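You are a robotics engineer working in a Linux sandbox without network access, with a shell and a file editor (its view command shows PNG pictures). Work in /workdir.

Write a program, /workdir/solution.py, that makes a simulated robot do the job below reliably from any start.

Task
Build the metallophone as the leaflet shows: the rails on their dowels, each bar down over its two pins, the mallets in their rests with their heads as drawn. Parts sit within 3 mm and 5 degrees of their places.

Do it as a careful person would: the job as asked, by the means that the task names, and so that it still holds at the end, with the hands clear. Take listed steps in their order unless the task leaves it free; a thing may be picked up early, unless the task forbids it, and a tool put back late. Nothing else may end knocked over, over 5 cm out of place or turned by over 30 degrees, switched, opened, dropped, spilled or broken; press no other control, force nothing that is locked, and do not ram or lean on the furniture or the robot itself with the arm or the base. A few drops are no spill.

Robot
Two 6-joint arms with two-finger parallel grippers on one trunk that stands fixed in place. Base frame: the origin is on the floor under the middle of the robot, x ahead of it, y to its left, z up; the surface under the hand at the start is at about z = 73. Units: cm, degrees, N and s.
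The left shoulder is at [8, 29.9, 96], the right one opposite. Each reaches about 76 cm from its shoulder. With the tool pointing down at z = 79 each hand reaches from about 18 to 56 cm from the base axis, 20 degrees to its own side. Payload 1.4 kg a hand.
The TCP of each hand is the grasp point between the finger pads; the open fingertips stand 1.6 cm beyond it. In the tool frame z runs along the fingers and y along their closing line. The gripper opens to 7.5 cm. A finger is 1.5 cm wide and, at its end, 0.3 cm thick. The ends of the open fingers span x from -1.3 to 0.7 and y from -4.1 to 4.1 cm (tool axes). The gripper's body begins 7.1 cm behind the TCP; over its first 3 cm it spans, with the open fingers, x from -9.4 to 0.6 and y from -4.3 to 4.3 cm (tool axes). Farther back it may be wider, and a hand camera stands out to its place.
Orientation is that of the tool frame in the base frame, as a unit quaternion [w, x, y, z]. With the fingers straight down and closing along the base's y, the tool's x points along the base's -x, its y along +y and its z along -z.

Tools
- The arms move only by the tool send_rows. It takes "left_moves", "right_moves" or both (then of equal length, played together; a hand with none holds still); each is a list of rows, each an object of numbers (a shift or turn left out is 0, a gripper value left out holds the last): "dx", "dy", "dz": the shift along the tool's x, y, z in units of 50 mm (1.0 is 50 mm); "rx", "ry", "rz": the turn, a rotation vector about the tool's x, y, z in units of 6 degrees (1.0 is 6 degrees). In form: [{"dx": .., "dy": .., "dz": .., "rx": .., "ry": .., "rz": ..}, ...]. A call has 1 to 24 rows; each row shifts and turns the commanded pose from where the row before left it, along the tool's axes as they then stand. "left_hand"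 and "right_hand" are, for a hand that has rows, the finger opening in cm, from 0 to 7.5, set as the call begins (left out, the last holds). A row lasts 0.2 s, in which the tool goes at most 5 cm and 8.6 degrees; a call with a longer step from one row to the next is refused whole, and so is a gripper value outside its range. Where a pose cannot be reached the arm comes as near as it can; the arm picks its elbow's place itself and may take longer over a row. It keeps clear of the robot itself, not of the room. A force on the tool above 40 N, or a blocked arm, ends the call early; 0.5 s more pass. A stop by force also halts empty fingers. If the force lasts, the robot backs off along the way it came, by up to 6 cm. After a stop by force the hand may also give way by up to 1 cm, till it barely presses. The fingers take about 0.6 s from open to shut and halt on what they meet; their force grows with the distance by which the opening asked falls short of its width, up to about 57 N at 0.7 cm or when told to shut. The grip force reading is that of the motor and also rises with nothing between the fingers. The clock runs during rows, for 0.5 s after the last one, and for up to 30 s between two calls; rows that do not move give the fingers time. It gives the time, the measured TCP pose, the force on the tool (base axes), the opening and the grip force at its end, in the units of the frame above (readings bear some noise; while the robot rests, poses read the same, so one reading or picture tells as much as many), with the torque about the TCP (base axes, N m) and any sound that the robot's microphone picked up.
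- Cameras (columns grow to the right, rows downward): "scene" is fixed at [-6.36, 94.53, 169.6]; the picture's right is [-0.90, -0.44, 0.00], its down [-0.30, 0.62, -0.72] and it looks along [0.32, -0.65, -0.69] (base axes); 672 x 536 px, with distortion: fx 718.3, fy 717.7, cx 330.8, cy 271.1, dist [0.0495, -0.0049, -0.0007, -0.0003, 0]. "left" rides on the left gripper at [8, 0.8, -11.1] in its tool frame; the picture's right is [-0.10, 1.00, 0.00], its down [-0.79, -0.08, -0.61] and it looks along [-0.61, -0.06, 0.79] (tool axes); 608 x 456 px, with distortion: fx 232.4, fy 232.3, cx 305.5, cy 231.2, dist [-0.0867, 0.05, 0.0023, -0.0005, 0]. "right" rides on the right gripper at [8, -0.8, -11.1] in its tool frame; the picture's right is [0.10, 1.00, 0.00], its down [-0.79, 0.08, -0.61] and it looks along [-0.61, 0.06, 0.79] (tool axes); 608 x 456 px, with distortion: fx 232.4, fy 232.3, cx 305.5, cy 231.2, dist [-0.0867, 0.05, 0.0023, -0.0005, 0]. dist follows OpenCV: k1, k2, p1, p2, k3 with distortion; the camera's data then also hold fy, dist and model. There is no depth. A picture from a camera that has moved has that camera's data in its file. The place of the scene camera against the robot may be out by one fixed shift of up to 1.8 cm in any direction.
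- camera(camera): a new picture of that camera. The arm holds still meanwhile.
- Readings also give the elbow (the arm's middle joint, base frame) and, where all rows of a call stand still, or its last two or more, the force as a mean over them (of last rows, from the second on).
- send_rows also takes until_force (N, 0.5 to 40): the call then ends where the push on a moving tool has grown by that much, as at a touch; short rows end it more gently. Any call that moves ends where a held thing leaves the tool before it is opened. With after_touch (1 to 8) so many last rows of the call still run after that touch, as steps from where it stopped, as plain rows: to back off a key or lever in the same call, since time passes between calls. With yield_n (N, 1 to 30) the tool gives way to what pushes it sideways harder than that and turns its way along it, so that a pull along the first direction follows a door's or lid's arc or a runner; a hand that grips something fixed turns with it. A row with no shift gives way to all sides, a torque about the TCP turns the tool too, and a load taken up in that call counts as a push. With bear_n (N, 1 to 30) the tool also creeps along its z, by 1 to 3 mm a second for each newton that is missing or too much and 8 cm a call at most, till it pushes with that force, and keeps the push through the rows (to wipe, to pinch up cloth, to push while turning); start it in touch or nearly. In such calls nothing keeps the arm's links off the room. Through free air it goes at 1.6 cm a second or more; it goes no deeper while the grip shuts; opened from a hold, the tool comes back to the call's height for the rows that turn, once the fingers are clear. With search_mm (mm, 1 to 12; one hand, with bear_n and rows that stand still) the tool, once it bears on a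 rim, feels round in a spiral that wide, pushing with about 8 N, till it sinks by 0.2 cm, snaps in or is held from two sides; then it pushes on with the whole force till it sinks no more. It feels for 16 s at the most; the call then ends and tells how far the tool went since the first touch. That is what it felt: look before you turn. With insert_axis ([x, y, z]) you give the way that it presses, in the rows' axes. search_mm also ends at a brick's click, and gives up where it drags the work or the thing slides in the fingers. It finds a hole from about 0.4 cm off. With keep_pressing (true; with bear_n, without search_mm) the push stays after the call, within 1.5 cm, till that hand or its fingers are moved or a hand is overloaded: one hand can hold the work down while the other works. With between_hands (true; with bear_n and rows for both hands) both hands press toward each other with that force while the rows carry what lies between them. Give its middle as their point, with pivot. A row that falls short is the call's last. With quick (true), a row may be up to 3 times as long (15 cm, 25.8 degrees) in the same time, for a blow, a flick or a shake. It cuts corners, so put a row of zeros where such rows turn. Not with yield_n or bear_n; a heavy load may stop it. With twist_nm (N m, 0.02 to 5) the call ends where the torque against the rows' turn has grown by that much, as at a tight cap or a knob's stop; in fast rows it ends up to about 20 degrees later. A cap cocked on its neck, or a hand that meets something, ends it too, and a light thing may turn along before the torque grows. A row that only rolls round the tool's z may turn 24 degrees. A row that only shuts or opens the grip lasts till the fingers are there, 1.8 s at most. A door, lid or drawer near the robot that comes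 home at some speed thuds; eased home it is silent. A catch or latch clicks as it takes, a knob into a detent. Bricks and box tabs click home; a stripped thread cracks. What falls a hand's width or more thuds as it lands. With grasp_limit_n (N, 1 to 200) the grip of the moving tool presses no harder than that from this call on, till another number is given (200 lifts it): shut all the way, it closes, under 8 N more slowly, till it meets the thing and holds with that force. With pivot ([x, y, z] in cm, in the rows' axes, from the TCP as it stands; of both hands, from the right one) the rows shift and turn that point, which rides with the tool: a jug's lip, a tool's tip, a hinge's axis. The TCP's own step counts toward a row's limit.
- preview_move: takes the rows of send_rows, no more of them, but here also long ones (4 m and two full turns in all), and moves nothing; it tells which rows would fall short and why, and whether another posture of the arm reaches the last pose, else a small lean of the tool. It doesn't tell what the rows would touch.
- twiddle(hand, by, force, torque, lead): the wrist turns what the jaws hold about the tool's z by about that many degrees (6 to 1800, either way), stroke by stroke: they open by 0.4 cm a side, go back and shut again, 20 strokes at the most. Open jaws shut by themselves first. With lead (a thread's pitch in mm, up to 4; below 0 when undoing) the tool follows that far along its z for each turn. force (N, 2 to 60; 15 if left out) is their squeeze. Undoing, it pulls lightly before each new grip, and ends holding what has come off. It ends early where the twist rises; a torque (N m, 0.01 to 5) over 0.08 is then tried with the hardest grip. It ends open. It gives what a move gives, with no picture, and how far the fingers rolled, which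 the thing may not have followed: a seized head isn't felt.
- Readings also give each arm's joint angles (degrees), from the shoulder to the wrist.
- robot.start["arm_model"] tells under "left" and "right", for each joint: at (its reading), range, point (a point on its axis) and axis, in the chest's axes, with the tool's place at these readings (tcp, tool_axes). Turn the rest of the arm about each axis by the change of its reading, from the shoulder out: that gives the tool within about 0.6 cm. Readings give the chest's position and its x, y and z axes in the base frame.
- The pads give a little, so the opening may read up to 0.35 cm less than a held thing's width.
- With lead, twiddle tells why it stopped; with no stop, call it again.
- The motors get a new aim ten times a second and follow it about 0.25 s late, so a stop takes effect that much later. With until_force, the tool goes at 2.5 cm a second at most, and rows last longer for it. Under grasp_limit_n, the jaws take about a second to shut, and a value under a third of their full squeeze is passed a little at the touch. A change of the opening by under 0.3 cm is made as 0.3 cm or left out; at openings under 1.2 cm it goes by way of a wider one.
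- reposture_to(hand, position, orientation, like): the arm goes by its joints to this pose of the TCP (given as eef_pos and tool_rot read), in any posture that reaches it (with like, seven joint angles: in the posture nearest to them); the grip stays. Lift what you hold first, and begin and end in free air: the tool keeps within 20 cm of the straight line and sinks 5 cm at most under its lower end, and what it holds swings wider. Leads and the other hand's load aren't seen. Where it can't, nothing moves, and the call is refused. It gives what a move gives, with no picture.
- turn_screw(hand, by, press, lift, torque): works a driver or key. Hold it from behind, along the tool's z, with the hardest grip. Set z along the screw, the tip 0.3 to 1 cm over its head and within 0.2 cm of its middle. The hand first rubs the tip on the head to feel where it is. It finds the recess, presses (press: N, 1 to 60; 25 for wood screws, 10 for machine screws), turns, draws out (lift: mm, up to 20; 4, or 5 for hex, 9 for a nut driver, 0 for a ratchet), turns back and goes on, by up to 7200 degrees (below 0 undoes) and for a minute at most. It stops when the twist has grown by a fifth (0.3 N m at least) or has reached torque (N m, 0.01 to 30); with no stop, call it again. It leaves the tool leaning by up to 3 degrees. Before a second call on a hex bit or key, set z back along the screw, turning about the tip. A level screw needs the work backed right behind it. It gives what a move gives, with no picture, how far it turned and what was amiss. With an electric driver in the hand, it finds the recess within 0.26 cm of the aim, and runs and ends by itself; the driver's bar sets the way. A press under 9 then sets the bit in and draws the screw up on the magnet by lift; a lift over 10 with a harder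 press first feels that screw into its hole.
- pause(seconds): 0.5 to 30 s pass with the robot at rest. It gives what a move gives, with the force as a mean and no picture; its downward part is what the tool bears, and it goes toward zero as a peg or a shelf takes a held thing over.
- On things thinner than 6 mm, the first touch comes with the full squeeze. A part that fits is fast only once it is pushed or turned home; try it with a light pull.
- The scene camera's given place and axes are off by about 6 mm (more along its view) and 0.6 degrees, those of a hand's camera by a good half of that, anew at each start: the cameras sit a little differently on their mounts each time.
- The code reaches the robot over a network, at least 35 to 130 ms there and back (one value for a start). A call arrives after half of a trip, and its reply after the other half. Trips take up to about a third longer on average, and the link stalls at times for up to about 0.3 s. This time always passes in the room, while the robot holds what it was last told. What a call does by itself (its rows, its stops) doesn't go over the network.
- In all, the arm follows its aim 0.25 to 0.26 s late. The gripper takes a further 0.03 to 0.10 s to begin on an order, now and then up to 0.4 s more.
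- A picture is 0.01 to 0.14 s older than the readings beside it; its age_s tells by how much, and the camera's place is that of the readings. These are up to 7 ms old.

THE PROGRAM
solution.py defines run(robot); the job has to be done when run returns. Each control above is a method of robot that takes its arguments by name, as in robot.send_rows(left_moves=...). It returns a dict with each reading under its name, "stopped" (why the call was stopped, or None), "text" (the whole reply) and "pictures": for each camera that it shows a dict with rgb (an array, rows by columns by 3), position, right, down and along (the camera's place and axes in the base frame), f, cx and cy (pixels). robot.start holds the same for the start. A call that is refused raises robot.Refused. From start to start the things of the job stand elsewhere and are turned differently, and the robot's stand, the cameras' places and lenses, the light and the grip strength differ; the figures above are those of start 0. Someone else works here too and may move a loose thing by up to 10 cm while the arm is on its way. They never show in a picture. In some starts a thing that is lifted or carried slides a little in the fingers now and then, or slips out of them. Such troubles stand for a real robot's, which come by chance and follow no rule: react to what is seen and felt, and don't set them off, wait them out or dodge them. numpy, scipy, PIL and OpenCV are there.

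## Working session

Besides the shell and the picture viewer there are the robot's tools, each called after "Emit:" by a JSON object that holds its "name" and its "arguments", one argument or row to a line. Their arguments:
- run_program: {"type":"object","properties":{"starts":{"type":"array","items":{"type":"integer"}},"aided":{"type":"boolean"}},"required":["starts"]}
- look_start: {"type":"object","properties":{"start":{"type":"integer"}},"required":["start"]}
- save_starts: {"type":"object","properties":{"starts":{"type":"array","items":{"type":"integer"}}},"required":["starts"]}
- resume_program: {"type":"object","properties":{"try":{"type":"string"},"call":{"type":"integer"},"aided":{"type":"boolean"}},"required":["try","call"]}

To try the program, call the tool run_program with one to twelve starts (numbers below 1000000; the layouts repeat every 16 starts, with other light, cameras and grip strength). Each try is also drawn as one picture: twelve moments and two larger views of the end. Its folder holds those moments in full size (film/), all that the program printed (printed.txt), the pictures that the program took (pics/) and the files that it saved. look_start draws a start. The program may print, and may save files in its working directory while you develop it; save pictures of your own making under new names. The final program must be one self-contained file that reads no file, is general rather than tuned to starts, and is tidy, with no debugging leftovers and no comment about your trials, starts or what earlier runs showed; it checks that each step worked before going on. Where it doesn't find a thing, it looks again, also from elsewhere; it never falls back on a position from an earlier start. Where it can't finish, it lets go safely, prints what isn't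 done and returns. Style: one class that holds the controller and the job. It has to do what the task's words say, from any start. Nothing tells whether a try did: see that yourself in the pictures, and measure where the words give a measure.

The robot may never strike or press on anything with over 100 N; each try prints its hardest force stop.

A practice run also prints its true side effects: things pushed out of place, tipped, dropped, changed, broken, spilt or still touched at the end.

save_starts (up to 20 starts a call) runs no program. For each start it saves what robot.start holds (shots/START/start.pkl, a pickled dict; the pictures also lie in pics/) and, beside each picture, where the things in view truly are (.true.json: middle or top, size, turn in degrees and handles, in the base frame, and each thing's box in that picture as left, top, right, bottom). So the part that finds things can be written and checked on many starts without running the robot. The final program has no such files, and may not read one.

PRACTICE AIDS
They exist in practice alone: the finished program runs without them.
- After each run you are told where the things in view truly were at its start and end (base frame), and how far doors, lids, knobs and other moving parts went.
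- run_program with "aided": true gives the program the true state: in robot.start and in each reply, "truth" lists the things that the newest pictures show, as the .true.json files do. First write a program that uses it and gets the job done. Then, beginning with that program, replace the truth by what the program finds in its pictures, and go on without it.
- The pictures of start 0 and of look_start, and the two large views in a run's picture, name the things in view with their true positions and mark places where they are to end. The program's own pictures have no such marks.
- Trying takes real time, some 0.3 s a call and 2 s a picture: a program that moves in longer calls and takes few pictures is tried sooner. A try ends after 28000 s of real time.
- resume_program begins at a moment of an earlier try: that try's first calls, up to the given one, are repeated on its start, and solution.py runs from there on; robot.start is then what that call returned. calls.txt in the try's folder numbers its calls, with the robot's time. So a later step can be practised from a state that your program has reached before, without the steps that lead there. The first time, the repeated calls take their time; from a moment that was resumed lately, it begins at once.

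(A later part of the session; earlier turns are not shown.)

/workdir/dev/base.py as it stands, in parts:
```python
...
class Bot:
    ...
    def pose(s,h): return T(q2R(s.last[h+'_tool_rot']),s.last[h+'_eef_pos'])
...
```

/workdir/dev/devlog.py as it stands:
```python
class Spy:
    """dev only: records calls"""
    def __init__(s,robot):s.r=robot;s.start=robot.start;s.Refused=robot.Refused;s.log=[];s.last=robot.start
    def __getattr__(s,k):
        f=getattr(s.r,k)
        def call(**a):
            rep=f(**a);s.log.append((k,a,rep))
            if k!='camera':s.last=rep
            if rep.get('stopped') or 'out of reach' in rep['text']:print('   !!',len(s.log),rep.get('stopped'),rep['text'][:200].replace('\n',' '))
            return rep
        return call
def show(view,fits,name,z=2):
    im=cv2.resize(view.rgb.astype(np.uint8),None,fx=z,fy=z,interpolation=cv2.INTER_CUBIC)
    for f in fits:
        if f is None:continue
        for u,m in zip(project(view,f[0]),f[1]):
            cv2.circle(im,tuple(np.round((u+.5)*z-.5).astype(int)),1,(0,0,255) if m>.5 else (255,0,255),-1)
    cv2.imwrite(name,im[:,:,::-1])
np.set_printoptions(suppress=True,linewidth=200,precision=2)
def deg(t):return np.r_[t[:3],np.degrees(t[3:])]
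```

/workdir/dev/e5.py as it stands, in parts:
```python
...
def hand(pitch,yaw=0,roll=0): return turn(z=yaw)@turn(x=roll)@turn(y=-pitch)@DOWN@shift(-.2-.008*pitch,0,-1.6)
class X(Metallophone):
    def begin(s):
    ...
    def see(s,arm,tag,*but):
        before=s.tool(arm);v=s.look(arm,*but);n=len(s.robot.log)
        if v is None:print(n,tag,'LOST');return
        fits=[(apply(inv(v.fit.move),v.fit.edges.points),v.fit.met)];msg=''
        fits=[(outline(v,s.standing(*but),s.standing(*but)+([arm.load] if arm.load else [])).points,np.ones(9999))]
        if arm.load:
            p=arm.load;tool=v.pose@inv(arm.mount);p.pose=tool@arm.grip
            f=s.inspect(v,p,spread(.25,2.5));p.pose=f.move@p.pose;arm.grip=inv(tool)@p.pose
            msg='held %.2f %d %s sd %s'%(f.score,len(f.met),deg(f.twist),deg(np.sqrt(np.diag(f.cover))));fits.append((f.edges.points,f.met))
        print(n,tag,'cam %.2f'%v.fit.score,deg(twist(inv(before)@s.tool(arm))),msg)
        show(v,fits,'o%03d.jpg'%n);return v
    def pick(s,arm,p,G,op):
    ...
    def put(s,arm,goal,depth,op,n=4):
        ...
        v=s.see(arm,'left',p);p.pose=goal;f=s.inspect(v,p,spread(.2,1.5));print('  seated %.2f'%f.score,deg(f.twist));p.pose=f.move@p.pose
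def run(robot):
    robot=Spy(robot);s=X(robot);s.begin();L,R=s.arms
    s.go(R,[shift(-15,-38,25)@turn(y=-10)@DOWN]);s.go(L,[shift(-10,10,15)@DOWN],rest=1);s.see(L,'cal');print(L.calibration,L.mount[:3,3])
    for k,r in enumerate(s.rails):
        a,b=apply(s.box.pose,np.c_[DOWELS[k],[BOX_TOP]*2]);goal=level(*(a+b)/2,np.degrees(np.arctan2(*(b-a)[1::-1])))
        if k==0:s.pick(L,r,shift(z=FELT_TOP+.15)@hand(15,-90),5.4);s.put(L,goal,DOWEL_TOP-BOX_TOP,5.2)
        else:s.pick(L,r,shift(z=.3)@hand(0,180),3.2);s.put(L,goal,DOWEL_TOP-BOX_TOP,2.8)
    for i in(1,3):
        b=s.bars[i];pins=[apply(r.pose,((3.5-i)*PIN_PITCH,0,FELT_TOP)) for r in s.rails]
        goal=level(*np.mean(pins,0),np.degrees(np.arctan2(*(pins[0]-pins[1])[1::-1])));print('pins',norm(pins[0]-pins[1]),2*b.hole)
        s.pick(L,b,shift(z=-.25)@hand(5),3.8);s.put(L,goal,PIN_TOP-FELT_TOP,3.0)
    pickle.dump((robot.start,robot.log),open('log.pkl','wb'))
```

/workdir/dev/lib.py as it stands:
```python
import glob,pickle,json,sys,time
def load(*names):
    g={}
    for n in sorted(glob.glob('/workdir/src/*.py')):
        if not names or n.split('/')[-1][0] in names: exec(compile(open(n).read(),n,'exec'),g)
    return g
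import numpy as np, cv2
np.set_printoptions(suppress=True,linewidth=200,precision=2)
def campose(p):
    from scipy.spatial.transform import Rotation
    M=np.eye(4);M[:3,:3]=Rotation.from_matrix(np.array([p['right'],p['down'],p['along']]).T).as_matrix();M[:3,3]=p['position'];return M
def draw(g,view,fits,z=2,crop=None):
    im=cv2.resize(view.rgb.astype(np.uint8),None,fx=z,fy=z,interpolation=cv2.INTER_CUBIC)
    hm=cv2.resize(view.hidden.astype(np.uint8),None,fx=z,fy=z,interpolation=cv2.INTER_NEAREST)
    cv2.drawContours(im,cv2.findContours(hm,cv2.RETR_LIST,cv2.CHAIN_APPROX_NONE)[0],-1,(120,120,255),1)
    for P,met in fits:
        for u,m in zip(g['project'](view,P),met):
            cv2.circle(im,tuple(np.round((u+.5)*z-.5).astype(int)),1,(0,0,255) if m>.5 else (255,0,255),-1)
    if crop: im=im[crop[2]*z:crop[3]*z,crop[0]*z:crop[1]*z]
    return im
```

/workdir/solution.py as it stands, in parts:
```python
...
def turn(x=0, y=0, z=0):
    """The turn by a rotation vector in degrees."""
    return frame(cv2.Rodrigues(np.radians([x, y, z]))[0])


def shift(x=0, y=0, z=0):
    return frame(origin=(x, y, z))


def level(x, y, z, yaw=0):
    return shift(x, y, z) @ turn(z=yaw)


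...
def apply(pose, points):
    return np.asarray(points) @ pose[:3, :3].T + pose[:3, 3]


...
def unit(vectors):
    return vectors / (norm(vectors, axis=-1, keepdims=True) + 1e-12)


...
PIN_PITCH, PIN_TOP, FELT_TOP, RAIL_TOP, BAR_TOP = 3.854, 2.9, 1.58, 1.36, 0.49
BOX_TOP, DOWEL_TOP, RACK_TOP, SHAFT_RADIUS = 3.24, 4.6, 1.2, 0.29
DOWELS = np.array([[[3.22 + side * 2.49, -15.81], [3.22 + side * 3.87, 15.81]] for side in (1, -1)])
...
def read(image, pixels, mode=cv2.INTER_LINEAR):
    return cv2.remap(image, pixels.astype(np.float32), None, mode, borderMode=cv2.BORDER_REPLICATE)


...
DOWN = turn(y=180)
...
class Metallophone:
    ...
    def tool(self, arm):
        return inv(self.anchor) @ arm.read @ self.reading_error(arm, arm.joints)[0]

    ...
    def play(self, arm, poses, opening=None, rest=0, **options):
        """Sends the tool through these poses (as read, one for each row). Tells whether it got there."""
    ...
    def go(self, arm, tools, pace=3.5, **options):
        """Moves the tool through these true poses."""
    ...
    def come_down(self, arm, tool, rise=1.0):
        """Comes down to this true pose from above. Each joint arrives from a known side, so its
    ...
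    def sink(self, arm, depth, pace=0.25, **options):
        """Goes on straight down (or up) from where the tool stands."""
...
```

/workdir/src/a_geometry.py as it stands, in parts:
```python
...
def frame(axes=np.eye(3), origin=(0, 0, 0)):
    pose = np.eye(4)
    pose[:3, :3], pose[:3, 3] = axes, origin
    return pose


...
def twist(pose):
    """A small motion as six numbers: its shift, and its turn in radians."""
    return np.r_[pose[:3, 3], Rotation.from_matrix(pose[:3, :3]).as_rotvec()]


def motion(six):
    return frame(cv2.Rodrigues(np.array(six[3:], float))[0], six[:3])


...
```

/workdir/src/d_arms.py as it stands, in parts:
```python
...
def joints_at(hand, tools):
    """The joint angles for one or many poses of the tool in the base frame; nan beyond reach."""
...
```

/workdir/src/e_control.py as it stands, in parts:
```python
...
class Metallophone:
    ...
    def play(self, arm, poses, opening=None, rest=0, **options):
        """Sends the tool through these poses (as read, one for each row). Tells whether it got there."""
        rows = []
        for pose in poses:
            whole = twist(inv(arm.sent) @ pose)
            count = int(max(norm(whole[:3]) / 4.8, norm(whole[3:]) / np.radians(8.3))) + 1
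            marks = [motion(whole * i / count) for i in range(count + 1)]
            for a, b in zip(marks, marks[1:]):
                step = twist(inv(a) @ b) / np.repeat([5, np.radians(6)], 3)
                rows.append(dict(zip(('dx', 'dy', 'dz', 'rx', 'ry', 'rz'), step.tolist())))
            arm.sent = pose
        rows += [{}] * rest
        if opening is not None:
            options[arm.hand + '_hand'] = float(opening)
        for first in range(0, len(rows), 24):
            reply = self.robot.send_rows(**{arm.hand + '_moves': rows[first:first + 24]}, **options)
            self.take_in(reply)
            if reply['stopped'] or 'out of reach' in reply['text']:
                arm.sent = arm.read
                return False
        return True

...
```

View /workdir/runs/008_start0/film.png

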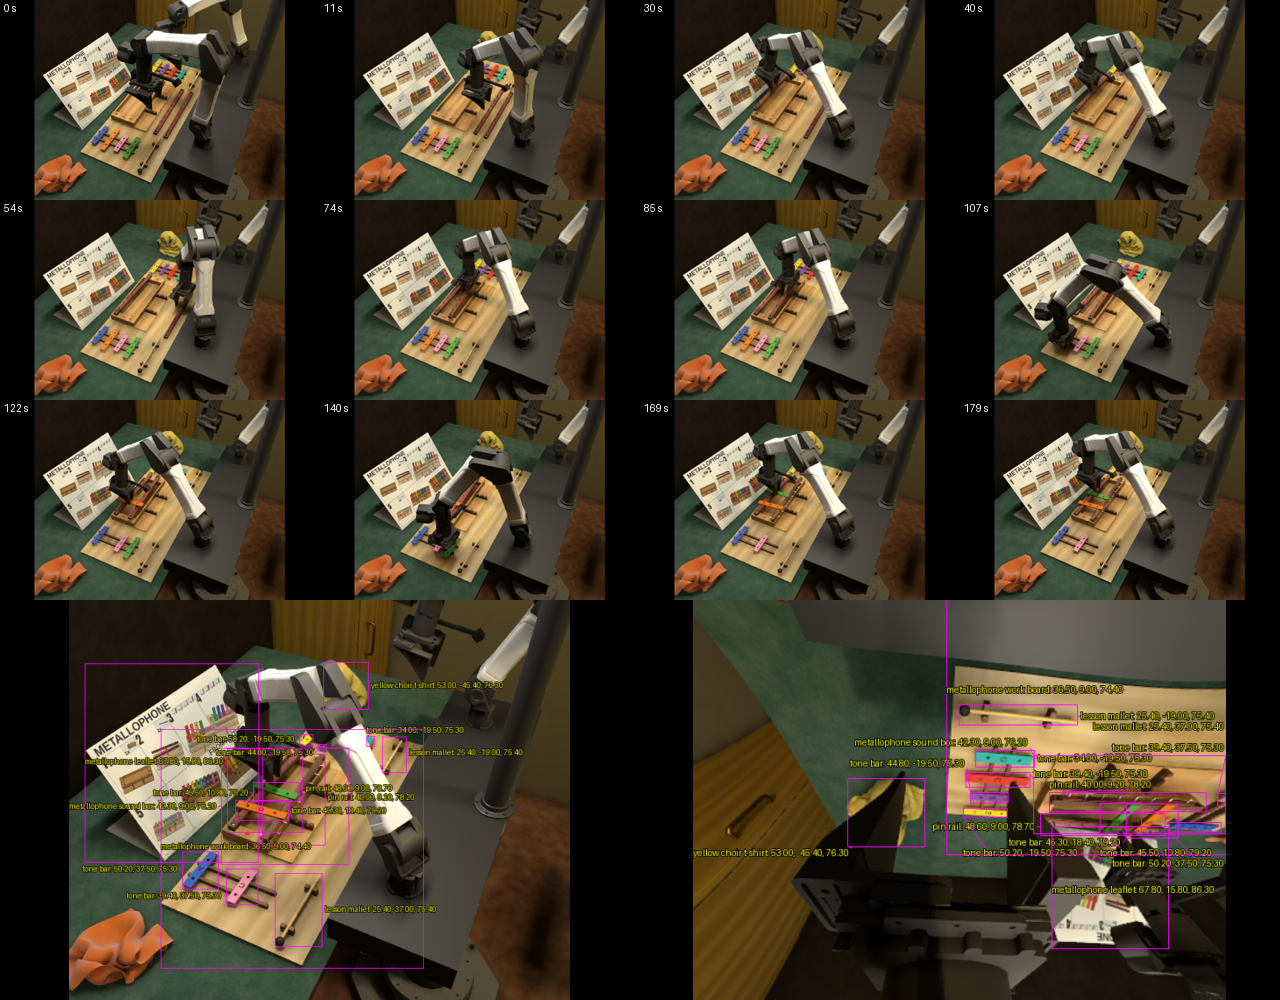

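```bash
cd /workdir; python -c "
import cv2,numpy as np
r=lambda n:cv2.imread('runs/008_start0/o%03d.jpg'%n)[:620]
cv2.imwrite('v/a.png',np.vstack([r(27)[100:],r(34)[100:],r(58)]))"
```

```text
(no output)
```

View /workdir/v/a.png

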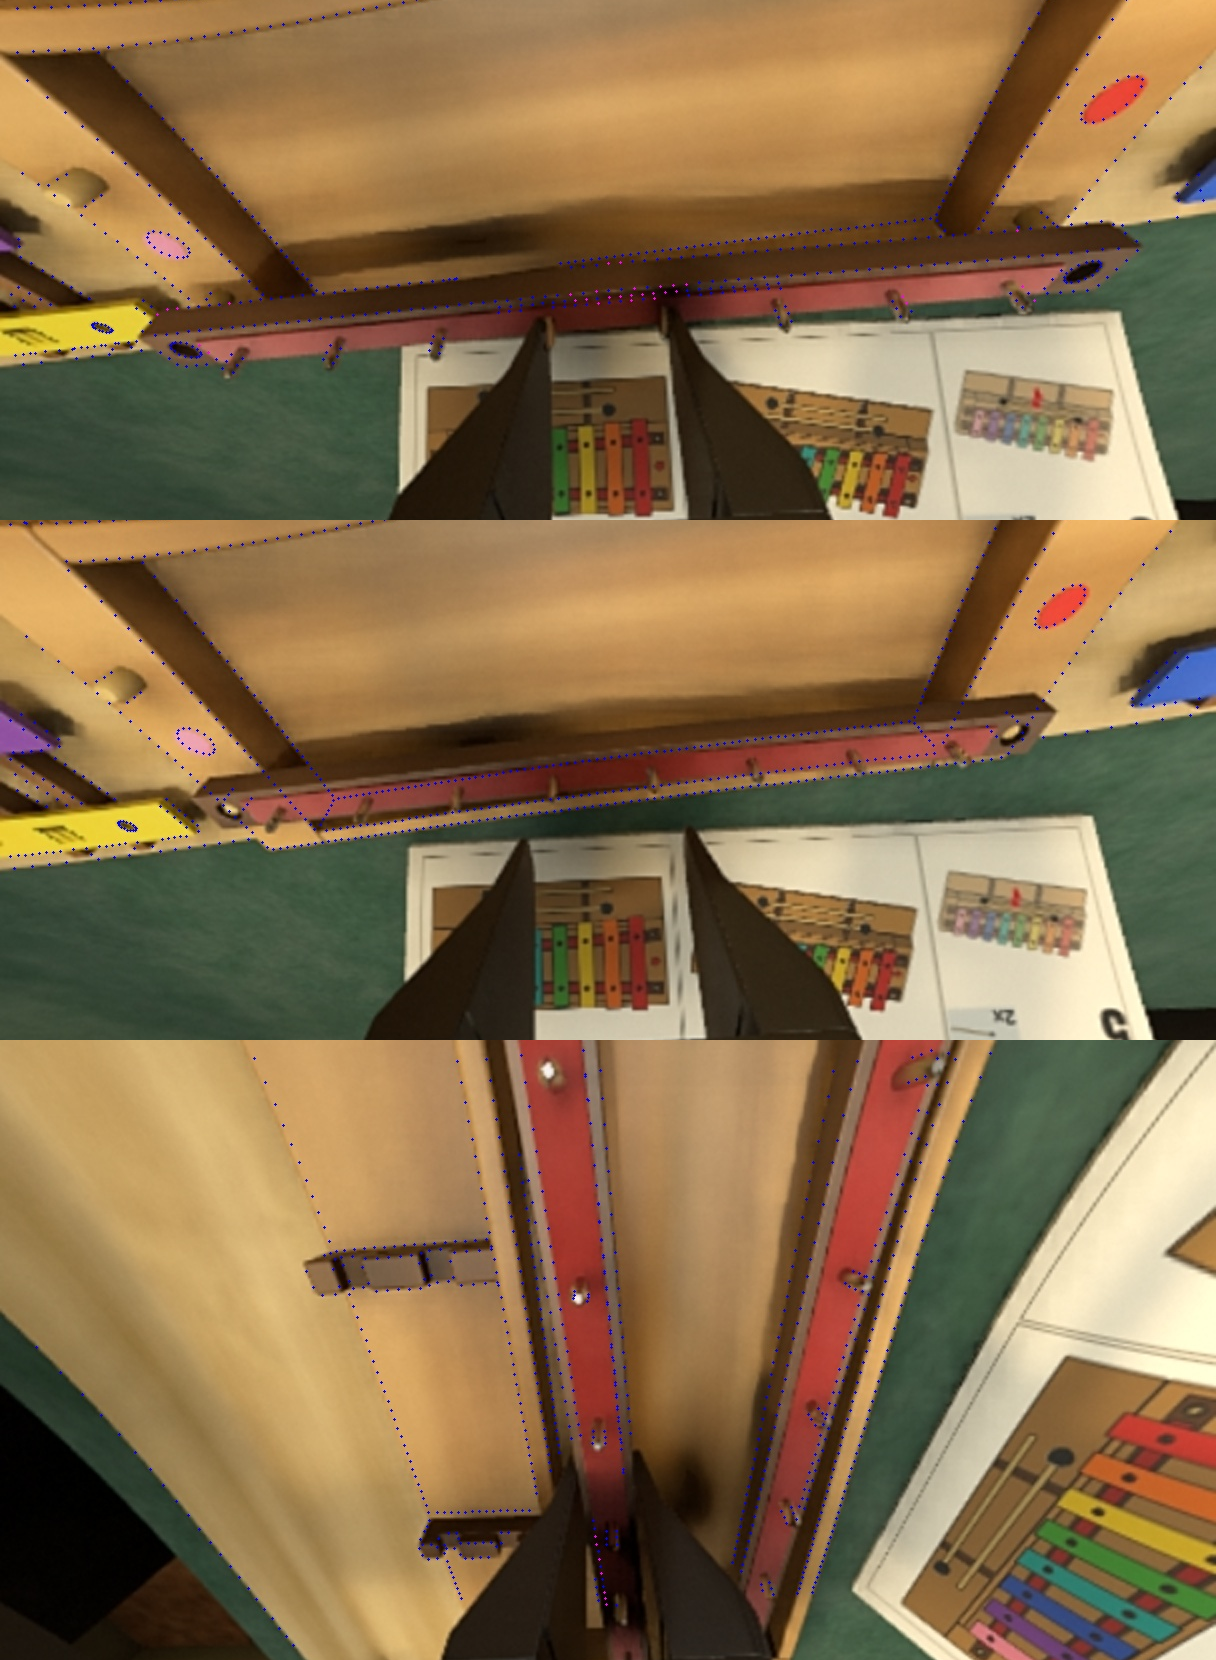

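```bash
cd /workdir; ls runs/008_start0/film | tr '\n' ' '; ls runs/008_start0/pics | grep png | tr '\n' ' '
```

```text
00_0s.png 01_11s.png 02_30s.png 03_40s.png 04_54s.png 05_74s.png 06_85s.png 07_107s.png 08_122s.png 09_140s.png 10_169s.png 11_179s.png 000_left.png 000_right.png 000_scene.png 003_left.png 004_right.png 008_left.png 012_left.png 017_left.png 021_left.png 024_left.png 026_left.png 029_left.png 031_left.png 034_left.png 036_left.png 038_left.png 042_left.png 046_left.png 051_left.png 054_left.png 057_left.png 059_left.png 062_left.png 064_left.png 067_left.png 069_left.png 071_left.png 075_left.png 080_left.png 085_left.png 089_left.png 092_left.png 094_left.png 096_left.png 099_left.png 101_left.png 103_left.png 106_left.png 109_left.png 113_left.png 117_left.png 121_left.png 123_left.png 126_left.png 128_left.png 130_left.png 133_left.png 135_left.png 137_left.png 141_left.png 
```

```bash
cd /workdir; python -c "
import cv2,numpy as np
r=lambda n:cv2.imread('runs/008_start0/'+n)
a=cv2.resize(r('film/07_107s.png')[150:380,200:504],None,fx=2,fy=2,interpolation=cv2.INTER_CUBIC)[:456]
cv2.imwrite('v/a.png',np.vstack([np.hstack([r('pics/075_left.png'),a]),np.hstack([r('pics/092_left.png'),r('pics/121_left.png')])]))"
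```

```text
(no output)
```

View /workdir/v/a.png

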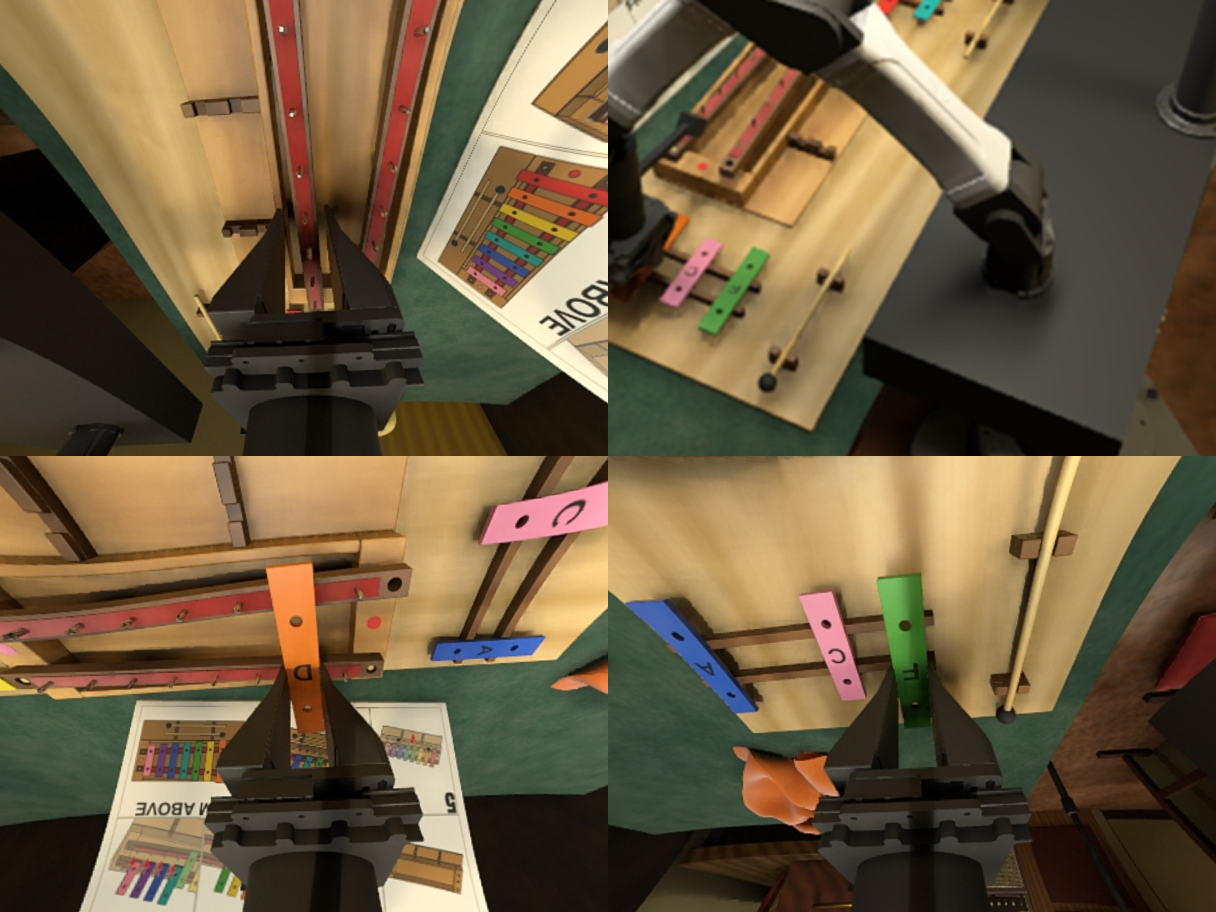

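```bash
cd /workdir; python - <<'E'
s=open('dev/e5.py').read()
s=s[:s.index("def run(robot)")]
s=s.replace("        print(n,tag,'cam %.2f'","        if tag:print(n,tag,'cam %.2f'").replace("        show(v,fits,","        if tag:show(v,fits,")
open('dev/x.py','w').write(s)
E
cat > dev/e6.py <<'E'
def trials(s,arm,goal,depth,n,amp,rng):
    p=arm.load;holes=[(p.hole,0,0),(-p.hole,0,0)];err=lambda:(apply(p.pose,holes)-apply(goal,holes)).ravel()*10
    s.go(arm,[shift(z=goal[2,3]+depth+2-p.pose[2,3])@s.tool(arm),shift(z=depth+2)@goal@inv(arm.grip)],rest=1);s.see(arm,'over')
    s.come_down(arm,shift(z=depth+.9)@goal@inv(arm.grip))
    for i in range(n):
        a=rng.uniform(0,6.28);o=np.array([np.cos(a),np.sin(a)])*rng.uniform(.08,amp)
        s.come_down(arm,shift(*o,depth+.3)@goal@inv(arm.grip))
        s.sink(arm,1.1,rest=1);s.see(arm,'');e=err();m='T%d %s F%s'%(i,e.round(1),s.robot.last[arm.hand+'_ft_force'])
        if max(e[2],e[5])>10*depth-5:
            M=arm.sent;t=np.linspace(0,4*np.pi,17)[1:]
            if i%2:s.play(arm,[shift(.4*np.cos(u),.4*np.sin(u))@M for u in t]+[M],rest=1);m+=' circle '
            else:
                c=-(e[:2]+e[3:5])/20;c=c+unit(c)*.2;s.play(arm,[shift(*c*k)@M for k in(.3,.6,.8,1)],rest=2);m+=' nudge '
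            s.see(arm,'');m+=str(err().round(1))+str(s.robot.last[arm.hand+'_ft_force'])
        print(m.replace('  ',' '));s.sink(arm,-1.8,pace=.5)
def run(robot):
    robot=Spy(robot);s=X(robot);s.begin();L,R=s.arms;rng=np.random.default_rng(1)
    try:
        s.go(R,[shift(-15,-38,25)@turn(y=-10)@DOWN]);s.go(L,[shift(-10,10,15)@DOWN],rest=1);s.see(L,'cal')
        for k,r in enumerate(s.rails):
            a,b=apply(s.box.pose,np.c_[DOWELS[k],[BOX_TOP+.11]*2]);goal=level(*(a+b)/2,np.degrees(np.arctan2(*(b-a)[1::-1])))
            s.pick(L,r,shift(z=FELT_TOP+.15)@hand(15,-90),5.4)
            if k==1:trials(s,L,goal,1.25,24,.25,rng)
            s.put(L,goal,1.25,5.2)
        b=s.bars[3];pins=[apply(r.pose,(.5*PIN_PITCH,0,FELT_TOP)) for r in s.rails]
        goal=level(*np.mean(pins,0),np.degrees(np.arctan2(*(pins[0]-pins[1])[1::-1])));print('pins',norm(pins[0]-pins[1]),2*b.hole)
        s.pick(L,b,shift(z=-.25)@hand(15),3.8);trials(s,L,goal,1.32,16,.3,rng);s.put(L,goal,1.32,3.0)
        s.go(L,[shift(z=5)@s.tool(L),shift(6,21,8)@hand(0),shift(6,21,1.5)@hand(0)],opening=0)
        s.go(L,[shift(6,16.5,1.5)@hand(0)],pace=.3,until_force=20);print(robot.last['left_ft_force'],s.tool(L)[:3,3])
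        s.go(L,[shift(6,21,2)@hand(0),shift(6,21,12)@hand(0)]);s.see(L,'end')
    finally:pickle.dump((robot.start,robot.log),open('log.pkl','wb'))
E
cat src/*.py dev/devlog.py dev/x.py dev/e6.py > solution.py; python -c "import solution"
```

```text
(no output)
```

Emit:
{"name": "run_program", "arguments": {
  "starts": [1]
}}

```text
start 1: the program crashed; ended at 414 s after 279 calls; force stops 0; side effects: none; picture: runs/009_start1/film.png
truly, at the start (base frame, cm): pin rail middle [33.7, 4.0, 75.3], turned -90.0 degrees; pin rail middle [28.5, 4.0, 75.3], turned -90.0 degrees; tone bar middle [44.4, -24.5, 75.3], turned 0.0 degrees; tone bar middle [49.8, 32.5, 75.3], turned 0.0 degrees; tone bar middle [55.2, -24.5, 75.3], turned 0.0 degrees; tone bar middle [39.0, 32.5, 75.3], turned 0.0 degrees; tone bar middle [39.0, -24.5, 75.3], turned 0.0 degrees; tone bar middle [55.2, 32.5, 75.3], turned 0.0 degrees; tone bar middle [49.8, -24.5, 75.3], turned 0.0 degrees; tone bar middle [44.4, 32.5, 75.3], turned 0.0 degrees; lesson mallet middle [30.4, 32.0, 75.4], turned 90.0 degrees; lesson mallet middle [30.4, -24.0, 75.4], turned -90.0 degrees; metallophone work board middle [41.5, 4.0, 74.4], turned -90.0 degrees; metallophone sound box middle [47.3, 4.0, 76.2], turned -90.0 degrees
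truly, at the end (base frame, cm): pin rail middle [33.4, 4.2, 75.3], turned -90.0 degrees; pin rail middle [47.3, 4.1, 78.7], turned -88.0 degrees; tone bar middle [44.4, -24.5, 75.3], turned 0.0 degrees; tone bar middle [49.8, 32.5, 75.3], turned 0.0 degrees; tone bar middle [55.2, -24.5, 75.3], turned 0.0 degrees; tone bar middle [50.3, 6.1, 78.7], turned -91.0 degrees; tone bar middle [39.0, -24.5, 75.3], turned 0.0 degrees; tone bar middle [55.2, 32.5, 75.3], turned 0.0 degrees; tone bar middle [49.8, -24.5, 75.3], turned 0.0 degrees; tone bar middle [44.4, 32.5, 75.3], turned 0.0 degrees; lesson mallet middle [30.4, 32.0, 75.4], turned 90.0 degrees; lesson mallet middle [30.4, -24.0, 75.4], turned -90.0 degrees; metallophone sound box middle [47.3, 4.0, 76.2], turned -90.0 degrees; metallophone work board middle [41.5, 4.0, 74.4], turned -90.0 degrees; metallophone leaflet middle [75.4, -4.8, 86.3], turned -84.0 degrees; yellow choir t-shirt middle [58.0, -50.4, 76.3], its own corners (two of the hem, then the upper outer ends) [[51.4, -50.7, 73.1], [57.1, -50.9, 73.1], [60.8, -60.2, 73.1], [52.3, -42.6, 73.6]], the middle of its top edge [66.2, -51.0, 73.2], 20% lying open
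ST
T11 [1.5 1.4 6.3 1.5 1.6 6.2] F[-0.4, -0.8, 0.2]
247  LOST
T12 [ 1.6 -1.  6.9 1.6 -1.2 6.6] F[-0.1, -0.2, 0.0]
251  LOST
T13 [-0.2 -0.4 5.1 -0.2 -0.4 5. ] F[0.0, 0.0, -0.1]
255  LOST
T14 [-0.4 -2.5 7. -0.4 -2.3 6.9] F[-0.3, 0.4, 0.7]
259  LOST
261  LOST
T15 [ 1.1 -3.1 9.2 1.1 -3.3 9.4] F[-0.2, 0.3, 1.6] circle [-0.7 -0.2 -3.1 -0.7 -0.4 -2. ][1.4, 0.6, -0.4]
264 over cam 0.60 [ 0.02 -0.06  0.05 -0.03 -0.03  0.1 ] held 0.59 82 [-0.36  0.01  0.23 -1.54  4.81  0.63] sd [0.05 0.02 0.05 1.86 0.41 0.27]
  err [-0.76  0.15  2.88 -0.73  0.12  3.45]
266 hover LOST
  err [-0.39  0.31  1.76 -0.39  0.35  1.79] short [-0.21  1.06 -3.07  1.97  0.53 -0.49] [-0.7, -0.2, -0.7]
268 hover LOST
  err [-0.65 -0.1   1.26 -0.65 -0.12  1.35] short [ 0.34  0.43 -1.57  0.4   0.26  0.6 ] [-5.2, 3.3, 2.3]
270 hover LOST
  err [-0.34  0.19  1.07 -0.34  0.18  1.11] short [ 0.01  0.2  -1.69  1.03 -0.01  0.1 ] [0.6, -0.1, 0.9]
272 hover LOST
  err [-0.38  0.24  1.22 -0.38  0.27  1.3 ] short [-0.03  0.15 -1.18  0.33  0.05 -0.26] [-0.4, -0.9, 0.9]
274 sunk LOST
  err [-0.32  0.18  0.37 -0.32  0.2   0.43] [-0.2, -0.2, 0.2]
276 sunk LOST
  err [-0.33  0.19  0.06 -0.33  0.19  0.14] [0.1, -0.1, 2.5]
279 left LOST
Traceback (most recent call last):
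  File "solution.py", line 859, in run
    s.pick(L,b,shift(z=-.25)@hand(15),3.8);trials(s,L,goal,1.32,16,.3,rng);s.put(L,goal,1.32,3.0)
                                                                           ~~~~~^^^^^^^^^^^^^^^^^
  File "solution.py", line 832, in put
    v=s.see(arm,'left',p);p.pose=goal;f=s.inspect(v,p,spread(.2,1.5));print('  seated %.2f'%f.score,deg(f.twist));p.pose=f.move@p.pose
                                        ~~~~~~~~~^^^^^^^^^^^^^^^^^^^^
  File "solution.py", line 766, in inspect
    return match_things(view, [thing], self.standing(thing), thing.pose, doubt, wide)
  File "solution.py", line 349, in match_things
    return match(view, draw, pivot, doubt, wide)
  File "solution.py", line 328, in match
    edges = draw(pivot @ motion(found) @ inv(pivot))
  File "solution.py", line 348, in draw
    return outline(view, group, group + others)
  File "solution.py", line 236, in outline
    eye, rows = view.pose[:3, 3], []
                ^^^^^^^^^
AttributeError: 'NoneType' object has no attribute 'pose'
```

```bash
cd /workdir; head -84 runs/009_start1/printed.txt | cut -c1-150 | sed 's/  */ /g' | grep -v "hover cam\|short \[.*\] \[.*\..*\]$" | head -70
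```

```text
0.7911524329195355 [ 7.67 0.71 -10.5 ]
board True 0.7587564483767533 [41.04 3.58 73.82 0. 0. -1.87]
0.7606151343891873 [ 7.92 -0.49 -10.48]
True 0.7624655544283415 [41.56 4.03 73.87 0. 0. -0.11]
7 cal cam 0.81 [-0.07 0.03 0.18 -0.43 -0.18 0.02] 
10 pre cam 0.76 [ 0.07 -0.06 -0.06 0.08 0.15 0. ] 
 part 0.81 [-0.01 -0.01 -0. 0. -0.04 0.04]
14 down cam 0.72 [ 0.13 -0.07 0.02 0.08 -0.05 0.13] 
 at [ 0.01 0.04 0.01 -0.2 0.11 0.13]
 grip 4.07 55.3
17 up cam 0.78 [-0.04 0.08 0.04 -0.15 -0.01 -0.07] held 0.76 337 [-0.02 0.02 0.01 -0.51 -0.12 0.04] sd [0.02 0.02 0.01 0.51 0.07 0.07]
18 over cam 0.78 [-0. -0. -0. -0. 0. 0.] held 0.76 336 [ 0.02 -0. -0. 0.08 0.06 -0.05] sd [0.02 0.02 0.01 0.51 0.08 0.07]
 err [-21.15 0.44 -0.63 -19.7 0.42 -1.03]
24 sunk cam 0.78 [ 0.02 -0.1 -0.08 0.13 -0.04 0.08] held 0.75 335 [-0.02 0. -0. 0.19 -0.05 0.04] sd [0.02 0.02 0.01 0.51 0.08 0.08]
 err [-20.82 0.12 -0.96 -19.41 0.09 -1.02] [-2.9, 1.4, -0.4]
26 sunk cam 0.78 [ 0.07 0. 0.02 -0.05 0.09 0.09] held 0.77 331 [ 0.08 -0. 0. -0.33 0.21 -0.19] sd [0.02 0.02 0.01 0.51 0.08 0.08]
 err [-20.9 0.33 -0.11 -19.61 0.3 -0.35] [0.6, 0.4, -0.4]
29 left cam 0.79 [-0.01 -0.02 0.03 0.03 -0.04 -0.11] 
 seated 0.69 [-0.05 0.14 -0.3 -0.04 0.19 0.06]
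32 pre cam 0.76 [ 0.08 -0.07 -0. 0.04 -0.13 0.15] 
 part 0.82 [ 0.02 -0. -0.01 -0.01 -0.02 0.03]
36 down cam 0.72 [-0.06 0.05 0. 0.07 -0.08 -0.02] 
 at [-0.13 -0.12 0.12 0.29 -0.01 0. ]
 grip 4.07 54.9
39 up cam 0.75 [-0.01 0.09 0.08 -0.17 0.04 -0.08] held 0.78 340 [-0.06 -0.03 0.03 -0.44 0.07 0.07] sd [0.02 0.02 0.01 0.51 0.08 0.07]
41 over cam 0.71 [ 0.16 -0.18 0.04 -0.07 -0.09 0.19] held 0.76 323 [ 0.01 -0.01 -0.01 -0.23 0.04 -0.04] sd [0.02 0.02 0.01 0.54 0.08 0.08]
T0 [-0.5 0.2 6.1 0.1 0.2 7.9] F[0.0, -0.9, -0.1] nudge [-0.6 0.2 3.6 -0.2 0.2 4.4][-0.7, -0.1, -0.4]
T1 [ 1.2 1.1 11. 1.5 1.1 12.5] F[1.0, -2.1, 2.5] circle [ 0.1 0.3 0.7 -0.2 0.3 0.4][0.2, -2.2, 0.5]
T2 [ 1.1 0.9 10.8 -0.4 0.8 11.2] F[0.6, -1.2, 1.7] nudge [ 1.1 1. 10.7 -0.6 0.9 11. ][-1.2, -0.7, 1.5]
T3 [-0.4 -0.1 5.2 -0. -0.1 5.5] F[0.2, 0.1, 0.0]
T4 [-0.4 0.3 5.8 -0.1 0.3 5.3] F[-0.3, 0.5, -0.4]
T5 [-0.5 -0.3 7.4 -0.8 -0.3 6.8] F[-1.6, 1.0, -0.7]
T6 [ 0.8 0.9 7. -0.4 0.9 9.1] F[-0.3, -0.8, -0.1] nudge [ 0.1 0.5 4.7 -0.8 0.5 5.9][-0.5, 0.2, -0.2]
T7 [-0.4 0.2 5. -0.7 0.2 5.8] F[0.0, 0.5, -0.9]
T8 [ 2.6 1.1 12.7 3. 1.1 12.1] F[0.7, -1.9, 5.1] nudge [ 2.5 1.1 12.7 2.9 1.1 12.1][0.3, -0.7, 2.2]
T9 [ 1.4 1.2 11. -0.3 1.1 11. ] F[0.7, -2.0, 4.1] circle [ 0.3 0.1 0.7 -0.3 0.1 1.1][0.6, -1.6, 0.2]
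T10 [ 0. -0.7 4.4 0.2 -0.7 4.8] F[-0.7, 0.6, -0.8]
T11 [ 0.8 0.7 6.8 -1.2 0.6 9. ] F[-0.6, 0.1, 0.5] circle [-0.5 0.5 0.4 -1. 0.5 0.6][1.6, -2.0, -0.5]
T12 [ 2.8 0.3 12.5 3.7 0.3 12.2] F[-0.2, -0.2, 3.9] nudge [ 2.8 0.4 12.5 3.6 0.4 12.3][1.7, -1.3, 2.7]
T13 [-0.5 0.4 4.5 -0.2 0.4 3.5] F[2.2, -1.7, -0.6]
T14 [ 1.2 1. 11. 1.8 1. 12.1] F[0.2, -1.0, 3.9] nudge [ 1.2 1.1 11. 1.8 1.1 12.2][1.2, -1.5, 3.5]
T15 [ 0.5 -0.9 5.5 0.2 -0.9 6. ] F[0.8, -0.3, -0.6]
T16 [-0.5 -0.8 5.5 -0.6 -0.8 5.6] F[0.2, 0.5, -1.4]
T17 [-0.4 -0.7 6.4 -0.8 -0.7 6.4] F[-1.1, 0.3, -0.5]
T18 [ 0.6 -0. 6. 0.3 -0. 5.6] F[3.5, -1.8, -1.1]
T19 [-0.4 -0. 6.5 -0.2 -0. 6. ] F[0.6, -0.2, -0.6]
T20 [ 0.1 -0.8 6.8 -0. -0.8 6.2] F[1.2, -0.3, -0.5]
T21 [-0.5 -0.4 4.8 -1. -0.4 4.6] F[0.1, -0.4, -0.1]
T22 [-0.4 -0.4 6.8 0.1 -0.4 8.1] F[-0.1, 0.6, -0.1] nudge [-0.1 0.4 5.4 0.2 0.4 6.2][-1.7, 0.3, -1.0]
T23 [0.6 0.4 7.4 0. 0.4 7.2] F[-0.1, -0.9, 0.0]
160 over cam 0.70 [ 0.02 0.01 0.03 -0.09 -0.01 0.06] held 0.75 316 [-0.03 0. -0. 0.08 -0.07 0.06] sd [0.02 0.02 0.01 0.53 0.08 0.08]
 err [-0.56 0.32 3.07 -0.54 0.33 2.83]
170 sunk cam 0.71 [-0.02 0.02 -0.01 0.01 -0.02 -0. ] held 0.76 322 [-0. -0. 0. -0.06 -0.01 0.02] sd [0.02 0.02 0.01 0.52 0.08 0.07]
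 err [-0.25 0.14 1.25 -0.17 0.14 1.14] [0.2, -1.2, 3.9]
172 sunk cam 0.71 [-0.01 -0.01 -0.02 0.02 -0.01 -0.04] held 0.76 322 [-0. 0. 0. -0.03 0. -0.01] sd [0.02 0.02 0.01 0.52 0.08 0.07]
 err [-0.24 0.13 1.25 -0.17 0.13 1.14] [1.1, -0.7, 5.8]
175 left cam 0.67 [-0.01 0.06 0.07 -0.17 -0.01 -0.14] 
 seated 0.60 [ 0.03 -0.3 -0.02 -11.77 0.42 -0.26]
pins 6.399062598446653 6.522796000000001
178 pre cam 0.78 [ 0.24 -0.29 -0.12 0.3 0.6 -0.02] 
 part 0.85 [ 0.01 -0. -0. 0. 0.01 0.06]
182 down cam 0.77 [-0.16 -0.03 0.04 0.01 0.01 -0.24] 
```

```bash
cd /workdir; grep -A14 "^160 over" runs/009_start1/printed.txt | cut -c1-130 | sed 's/  */ /g' | grep -v "cam "; grep "^T" runs/009_start1/printed.txt | tail -16 | head -8| sed 's/  */ /g'; cat > dev/t8.py <<'E'
from lib import *
g=load();globals().update(g)
st,log=pickle.load(open('../runs/009_start1/log.pkl','rb'))
def pose(r):return frame(Rotation.from_quat(r['left_tool_rot'],scalar_first=True).as_matrix(),r['left_eef_pos'])
sent=pose(st)
for n,(k,a,r) in enumerate(log):
    if k!='send_rows' or 'left_moves' not in a:continue
    for row in a['left_moves']:sent=sent@motion(np.array([row.get(x,0) for x in('dx','dy','dz','rx','ry','rz')])*np.repeat([5,np.radians(6)],3))
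    if 40<n<75 or 158<n<172:print(n+1,len(a['left_moves']),joints_at('left',sent),joints_at('left',pose(r))-joints_at('left',sent),(pose(r)-sent)[:3,3]*10)
E
cd dev; python t8.py
```

```text
 err [-0.56 0.32 3.07 -0.54 0.33 2.83]
 err [-0.27 0.36 1.83 -0.49 0.35 1.87] short [-0.1 1.12 -2.8 1.54 0.1 -0.32] [-0.2, -0.2, 0.1]
 err [-0.63 0.19 1.3 -0.53 0.19 1.22] short [ 0.07 0.43 -1.64 0.41 0.13 0.06] [-0.6, 1.0, 0.9]
 err [-0.3 0.02 1.3 -0.5 0.01 1.24] short [ 0.19 -0.16 -0.48 -0.06 0.1 0.03] [0.6, -1.1, 1.8]
 err [-0.37 0.24 1.42 -0.3 0.24 1.22] short [-0.05 0.09 -0.78 -0. 0.09 0.11] [-0.5, 0.8, 0.5]
 err [-0.25 0.14 1.25 -0.17 0.14 1.14] [0.2, -1.2, 3.9]
 err [-0.24 0.13 1.25 -0.17 0.13 1.14] [1.1, -0.7, 5.8]
T1 [-4. 0.3 10.5 -4. 0.5 11.1] F[1.9, -0.2, 4.6] circle [-3. -0.3 10. -3. 0.1 10.4][0.4, -1.3, 5.8]
T2 [-1. 4.6 9.6 -1. 4.4 10. ] F[0.5, -1.6, 5.4] nudge [-0.6 0.3 -0.7 -0.6 0.2 0.2][-1.4, 1.3, 0.4]
T3 [-1.9 2.7 9.7 -1.9 3. 10. ] F[0.9, -0.8, 3.3] circle [-0.2 0.9 -2.7 -0.2 1.3 -2.1][1.6, -1.2, 0.0]
T4 [-0.4 0.4 1.5 -0.4 0.4 1.8] F[1.2, -0.6, 0.1]
T5 [ 1.3 -0.3 4.1 1.3 -0.5 4.3] F[-0.8, -0.4, 0.2]
T6 [-0.6 0.6 3.4 -0.6 0.5 3.7] F[0.3, 0.2, -0.3]
T7 [-0.9 -1.1 4.7 -0.9 -1.1 4.6] F[0.2, -0.2, -0.1]
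T8 [ 0.1 -0.2 1.3 0.1 -0.3 1.9] F[-0.1, 0.5, 0.1]
42 7 [-31.12  54.03  60.77  54.98   7.06 -31.11] [-0.35 -0.21  0.36 -0.08 -0.05 -0.2 ] [-2.46 -2.26  0.14]
43 7 [-31.12  53.57  61.87  53.9    6.9  -31.33] [-0.1   0.1  -0.08  0.22 -0.13 -0.2 ] [-1.3  -0.82 -0.5 ]
44 6 [-31.12  54.26  63.14  51.94   6.9  -31.33] [-0.19 -0.26 -0.14  0.17 -0.24 -0.15] [-0.61 -2.43  2.71]
46 6 [-31.22  54.86  62.02  52.47   6.92 -31.43] [-0.11 -0.27  0.5  -0.16 -0.19  0.03] [-1.87 -0.64  0.01]
48 4 [-31.21  53.78  59.85  55.72   6.91 -31.42] [-0.01  0.73  0.63 -0.53 -0.27  0.08] [-2.75  0.7  -8.72]
49 7 [-30.9   53.95  61.04  54.12   6.95 -30.89] [-0.09 -0.42  0.65 -0.01 -0.37 -0.29] [-2.93 -0.65  0.57]
50 6 [-30.9   54.64  62.32  52.15   6.96 -30.9 ] [-0.13 -0.68 -0.33  0.98 -0.35 -0.32] [-1.74 -1.73  6.89]
52 18 [-30.9   54.64  62.32  52.15   6.96 -30.9 ] [-0.19  0.54 -0.11  0.08 -0.56 -0.19] [-2.74 -2.33 -3.91]
54 4 [-30.9   53.54  60.21  55.37   6.94 -30.89] [-0.14  0.69  0.61 -0.53 -0.58 -0.16] [-3.62 -1.33 -8.28]
55 7 [-30.92  53.78  61.45  53.91   6.74 -30.86] [-0.23 -0.29  0.37 -0.01 -0.37 -0.03] [-2.56 -2.    0.71]
56 6 [-30.92  54.47  62.72  51.95   6.75 -30.86] [-0.22 -0.66 -0.19  0.79 -0.15 -0.11] [-1.76 -1.69  6.11]
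58 6 [-31.26  54.59  62.48  52.1    6.81 -31.19] [ 0.06 -0.87  0.26  0.46 -0.3   0.16] [-1.12  0.37  5.91]
60 4 [-31.24  53.59  60.17  55.41   6.8  -31.18] [-0.02  0.3   0.46 -0.09 -0.25  0.16] [-2.75  0.74 -4.47]
61 7 [-31.12  54.76  59.79  54.81   6.76 -31.33] [ 0.   -0.39  0.51  0.1  -0.41 -0.24] [-2.43 -0.12  0.89]
62 6 [-31.12  55.42  61.09  52.84   6.77 -31.33] [-0.01 -0.48  0.53  0.27 -0.49 -0.04] [-3.12  0.01  1.59]
64 4 [-31.11  54.39  58.86  56.11   6.76 -31.33] [-0.24  0.28  1.45 -1.02 -0.3  -0.04] [-4.66 -0.63 -8.61]
65 7 [-31.21  54.12  60.98  54.11   6.91 -31.23] [-0.03 -0.15  0.48  0.08 -0.3  -0.22] [-2.66  0.14 -0.93]
66 6 [-31.21  54.82  62.23  52.15   6.91 -31.23] [ 0.02 -0.26  0.04  0.46 -0.36 -0.17] [-1.78 -0.11  1.87]
68 4 [-31.2   53.77  60.02  55.42   6.9  -31.22] [-0.02  0.5   0.76 -0.44 -0.3  -0.11] [-3.27  0.68 -7.4 ]
69 7 [-31.29  54.58  59.91  54.68   6.83 -31.31] [-0.06 -0.57  1.02 -0.2  -0.34 -0.24] [-3.3   0.05  0.23]
70 6 [-31.29  55.25  61.2   52.71   6.84 -31.31] [-0.04 -0.95  1.28 -0.14 -0.22  0.02] [-3.62  1.09  2.14]
72 4 [-31.28  54.22  58.96  55.99   6.83 -31.31] [ 0.05  0.05  1.13 -0.5  -0.26  0.08] [-3.34  1.64 -5.39]
73 7 [-31.    53.93  61.24  54.02   6.72 -30.91] [-0.14 -0.98  1.45 -0.54 -0.27 -0.19] [-3.47 -0.39  1.62]
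74 6 [-31.01  54.62  62.51  52.05   6.73 -30.91] [-0.1  -0.78  0.61 -0.05 -0.33 -0.15] [-1.77 -1.16  3.75]
161 7 [-30.77  54.44  59.95  55.67   6.14 -30.63] [-0.07 -1.57  2.45 -1.14 -0.35  0.07] [-4.21  0.68  2.08]
163 7 [-30.93  56.    59.19  56.08   6.38 -31.17] [-0.14 -1.88  2.29 -1.01 -0.47  0.01] [-3.71 -0.75  5.4 ]
165 7 [-30.94  56.17  58.83  56.16   6.63 -30.97] [-0.3  -1.51  1.63 -0.75 -0.51  0.01] [-3.29 -2.74  5.25]
167 7 [-30.88  56.4   58.05  56.59   6.82 -31.12] [-0.15 -1.68  2.17 -0.77 -0.55 -0.09] [-4.58 -0.71  4.31]
169 5 [-30.88  56.88  58.99  55.16   6.82 -31.12] [-0.18 -1.86  0.99  0.44 -0.59 -0.12] [-3.55 -1.78 10.92]
171 4 [-30.89  57.25  59.71  54.07   6.83 -31.13] [-0.15 -2.22  0.3   1.47 -0.61  0.02] [-3.33 -1.61 16.75]
```

```bash
cd /workdir/dev; cat > t8.py <<'E'
from lib import *
g=load();globals().update(g)
def pose(r):return frame(Rotation.from_quat(r['left_tool_rot'],scalar_first=True).as_matrix(),r['left_eef_pos'])
for f in('008_start0','009_start1'):
  try:st,log=pickle.load(open(f'../runs/{f}/log.pkl','rb'))
  except:continue
  sent=pose(st);out=[]
  for n,(k,a,r) in enumerate(log):
    if k!='send_rows' or 'left_moves' not in a:continue
    for row in a['left_moves']:sent=sent@motion(np.array([row.get(x,0) for x in('dx','dy','dz','rx','ry','rz')])*np.repeat([5,np.radians(6)],3))
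    if len(a['left_moves'])==7:out.append(np.r_[n+1,(pose(r)-sent)[:3,3]*10,np.degrees(twist(pose(r)@inv(sent))[3:])])
  print(np.round(out,1)[::2])
print(log[42][2]['text'][:900])
E
python t8.py
```

```text
[[ 11.   -1.4  -2.4   1.8  -0.6  -0.2  -0.2]
 [ 25.   -1.9   2.1  -5.6   0.5   0.6   0.1]
 [ 33.   -1.8   0.6   2.9  -0.3   0.1   0. ]
 [ 42.   -2.5  -2.3   0.1  -0.    0.1  -0.2]
 [ 49.   -2.9  -0.7   0.6  -0.3   0.4   0.1]
 [ 61.   -2.4  -0.1   0.9  -0.3   0.4   0.2]
 [ 69.   -3.3   0.    0.2  -0.2   0.4   0.1]
 [ 79.   -5.1   0.3   1.3  -0.2   0.7   0.1]
 [ 89.   -2.8  -0.    1.9  -0.2   0.2  -0. ]
 [ 99.   -3.   -0.8   2.1  -0.3   0.3  -0.3]
 [111.   -3.4   0.2   1.6  -0.    0.3   0. ]
 [121.   -3.3   0.9   1.9  -0.3   0.1  -0.1]
 [129.   -4.1   0.9   1.   -0.1   0.2  -0.2]
 [137.   -5.    0.    2.8  -0.2   0.1   0. ]
 [145.   -4.2  -0.6   1.8  -0.3   0.1  -0. ]
 [155.   -3.3   1.4   1.4  -0.    0.1  -0.2]
 [163.   -3.7  -0.8   5.4  -0.7  -0.3  -0.2]
 [167.   -4.6  -0.7   4.3  -0.6   0.   -0.2]
 [179.   -0.2   0.1   3.1  -0.3  -0.3  -0.2]
 [188.   -3.8   0.4   5.1  -0.4  -0.2  -0.1]
 [195.   -3.4  -0.    6.3  -0.5  -0.1  -0.3]
 [207.   -4.8   0.6   3.7  -0.5  -0.1  -0.4]
 [217.   -4.8   0.9   3.4  -0.5  -0.1  -0.1]
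 [225.   -3.9  -0.4   4.7  -0.9  -0.3  -0.1]
 [233.   -4.6  -0.1   1.5  -0.6  -0.1  -0.2]
 [241.   -3.8  -0.6   2.2  -0.6  -0.1  -0.5]
 [249.   -2.9  -0.7   2.   -0.8  -0.2  -0.2]
 [257.   -3.9  -0.6   0.9  -0.6   0.   -0.1]
 [267.   -4.7  -4.1   5.8  -1.3  -0.1  -0.2]
 [271.   -4.1  -1.8   3.5  -1.1  -0.2  -0.5]]
clock: 60.6
left_eef_pos: [47.44, 4.5, 82.05]
left_tool_rot: [0.108, -0.008, 0.994, 0.003]
left_ft_force: [-1.0, -0.9, -1.3]
left_wrist_torque: [-0.02, -0.03, 0.03]
left_width: 4.07
left_gripper_force: 55.0
left_joint angles: [31.2, 53.7, 0.0, 61.8, 54.1, 96.8, 31.6]
left_elbow: [25.91, 17.89, 111.59]
right_eef_pos: [26.62, -33.88, 98.88]
right_tool_rot: [0.078, 0.0, 0.997, 0.01]
right_ft_force: [0.7, -0.1, -0.1]
right_wrist_torque: [0.0, -0.02, -0.02]
right_width: 7.49
right_gripper_force: 0.1
right_joint angles: [-10.7, -12.0, 0.0, 112.3, 71.1, 87.2, -10.5]
right_elbow: [2.59, -29.4, 121.8]
left joints allow a turn about the tool's z of: [150.0, -80.0]
chest position: [0.01, -0.01, 96.0]
chest axes: [[1.0, 0.0, 0.0], [0.0, 1.0, 0.0], [0.0, 0.0, 1.0]]
```

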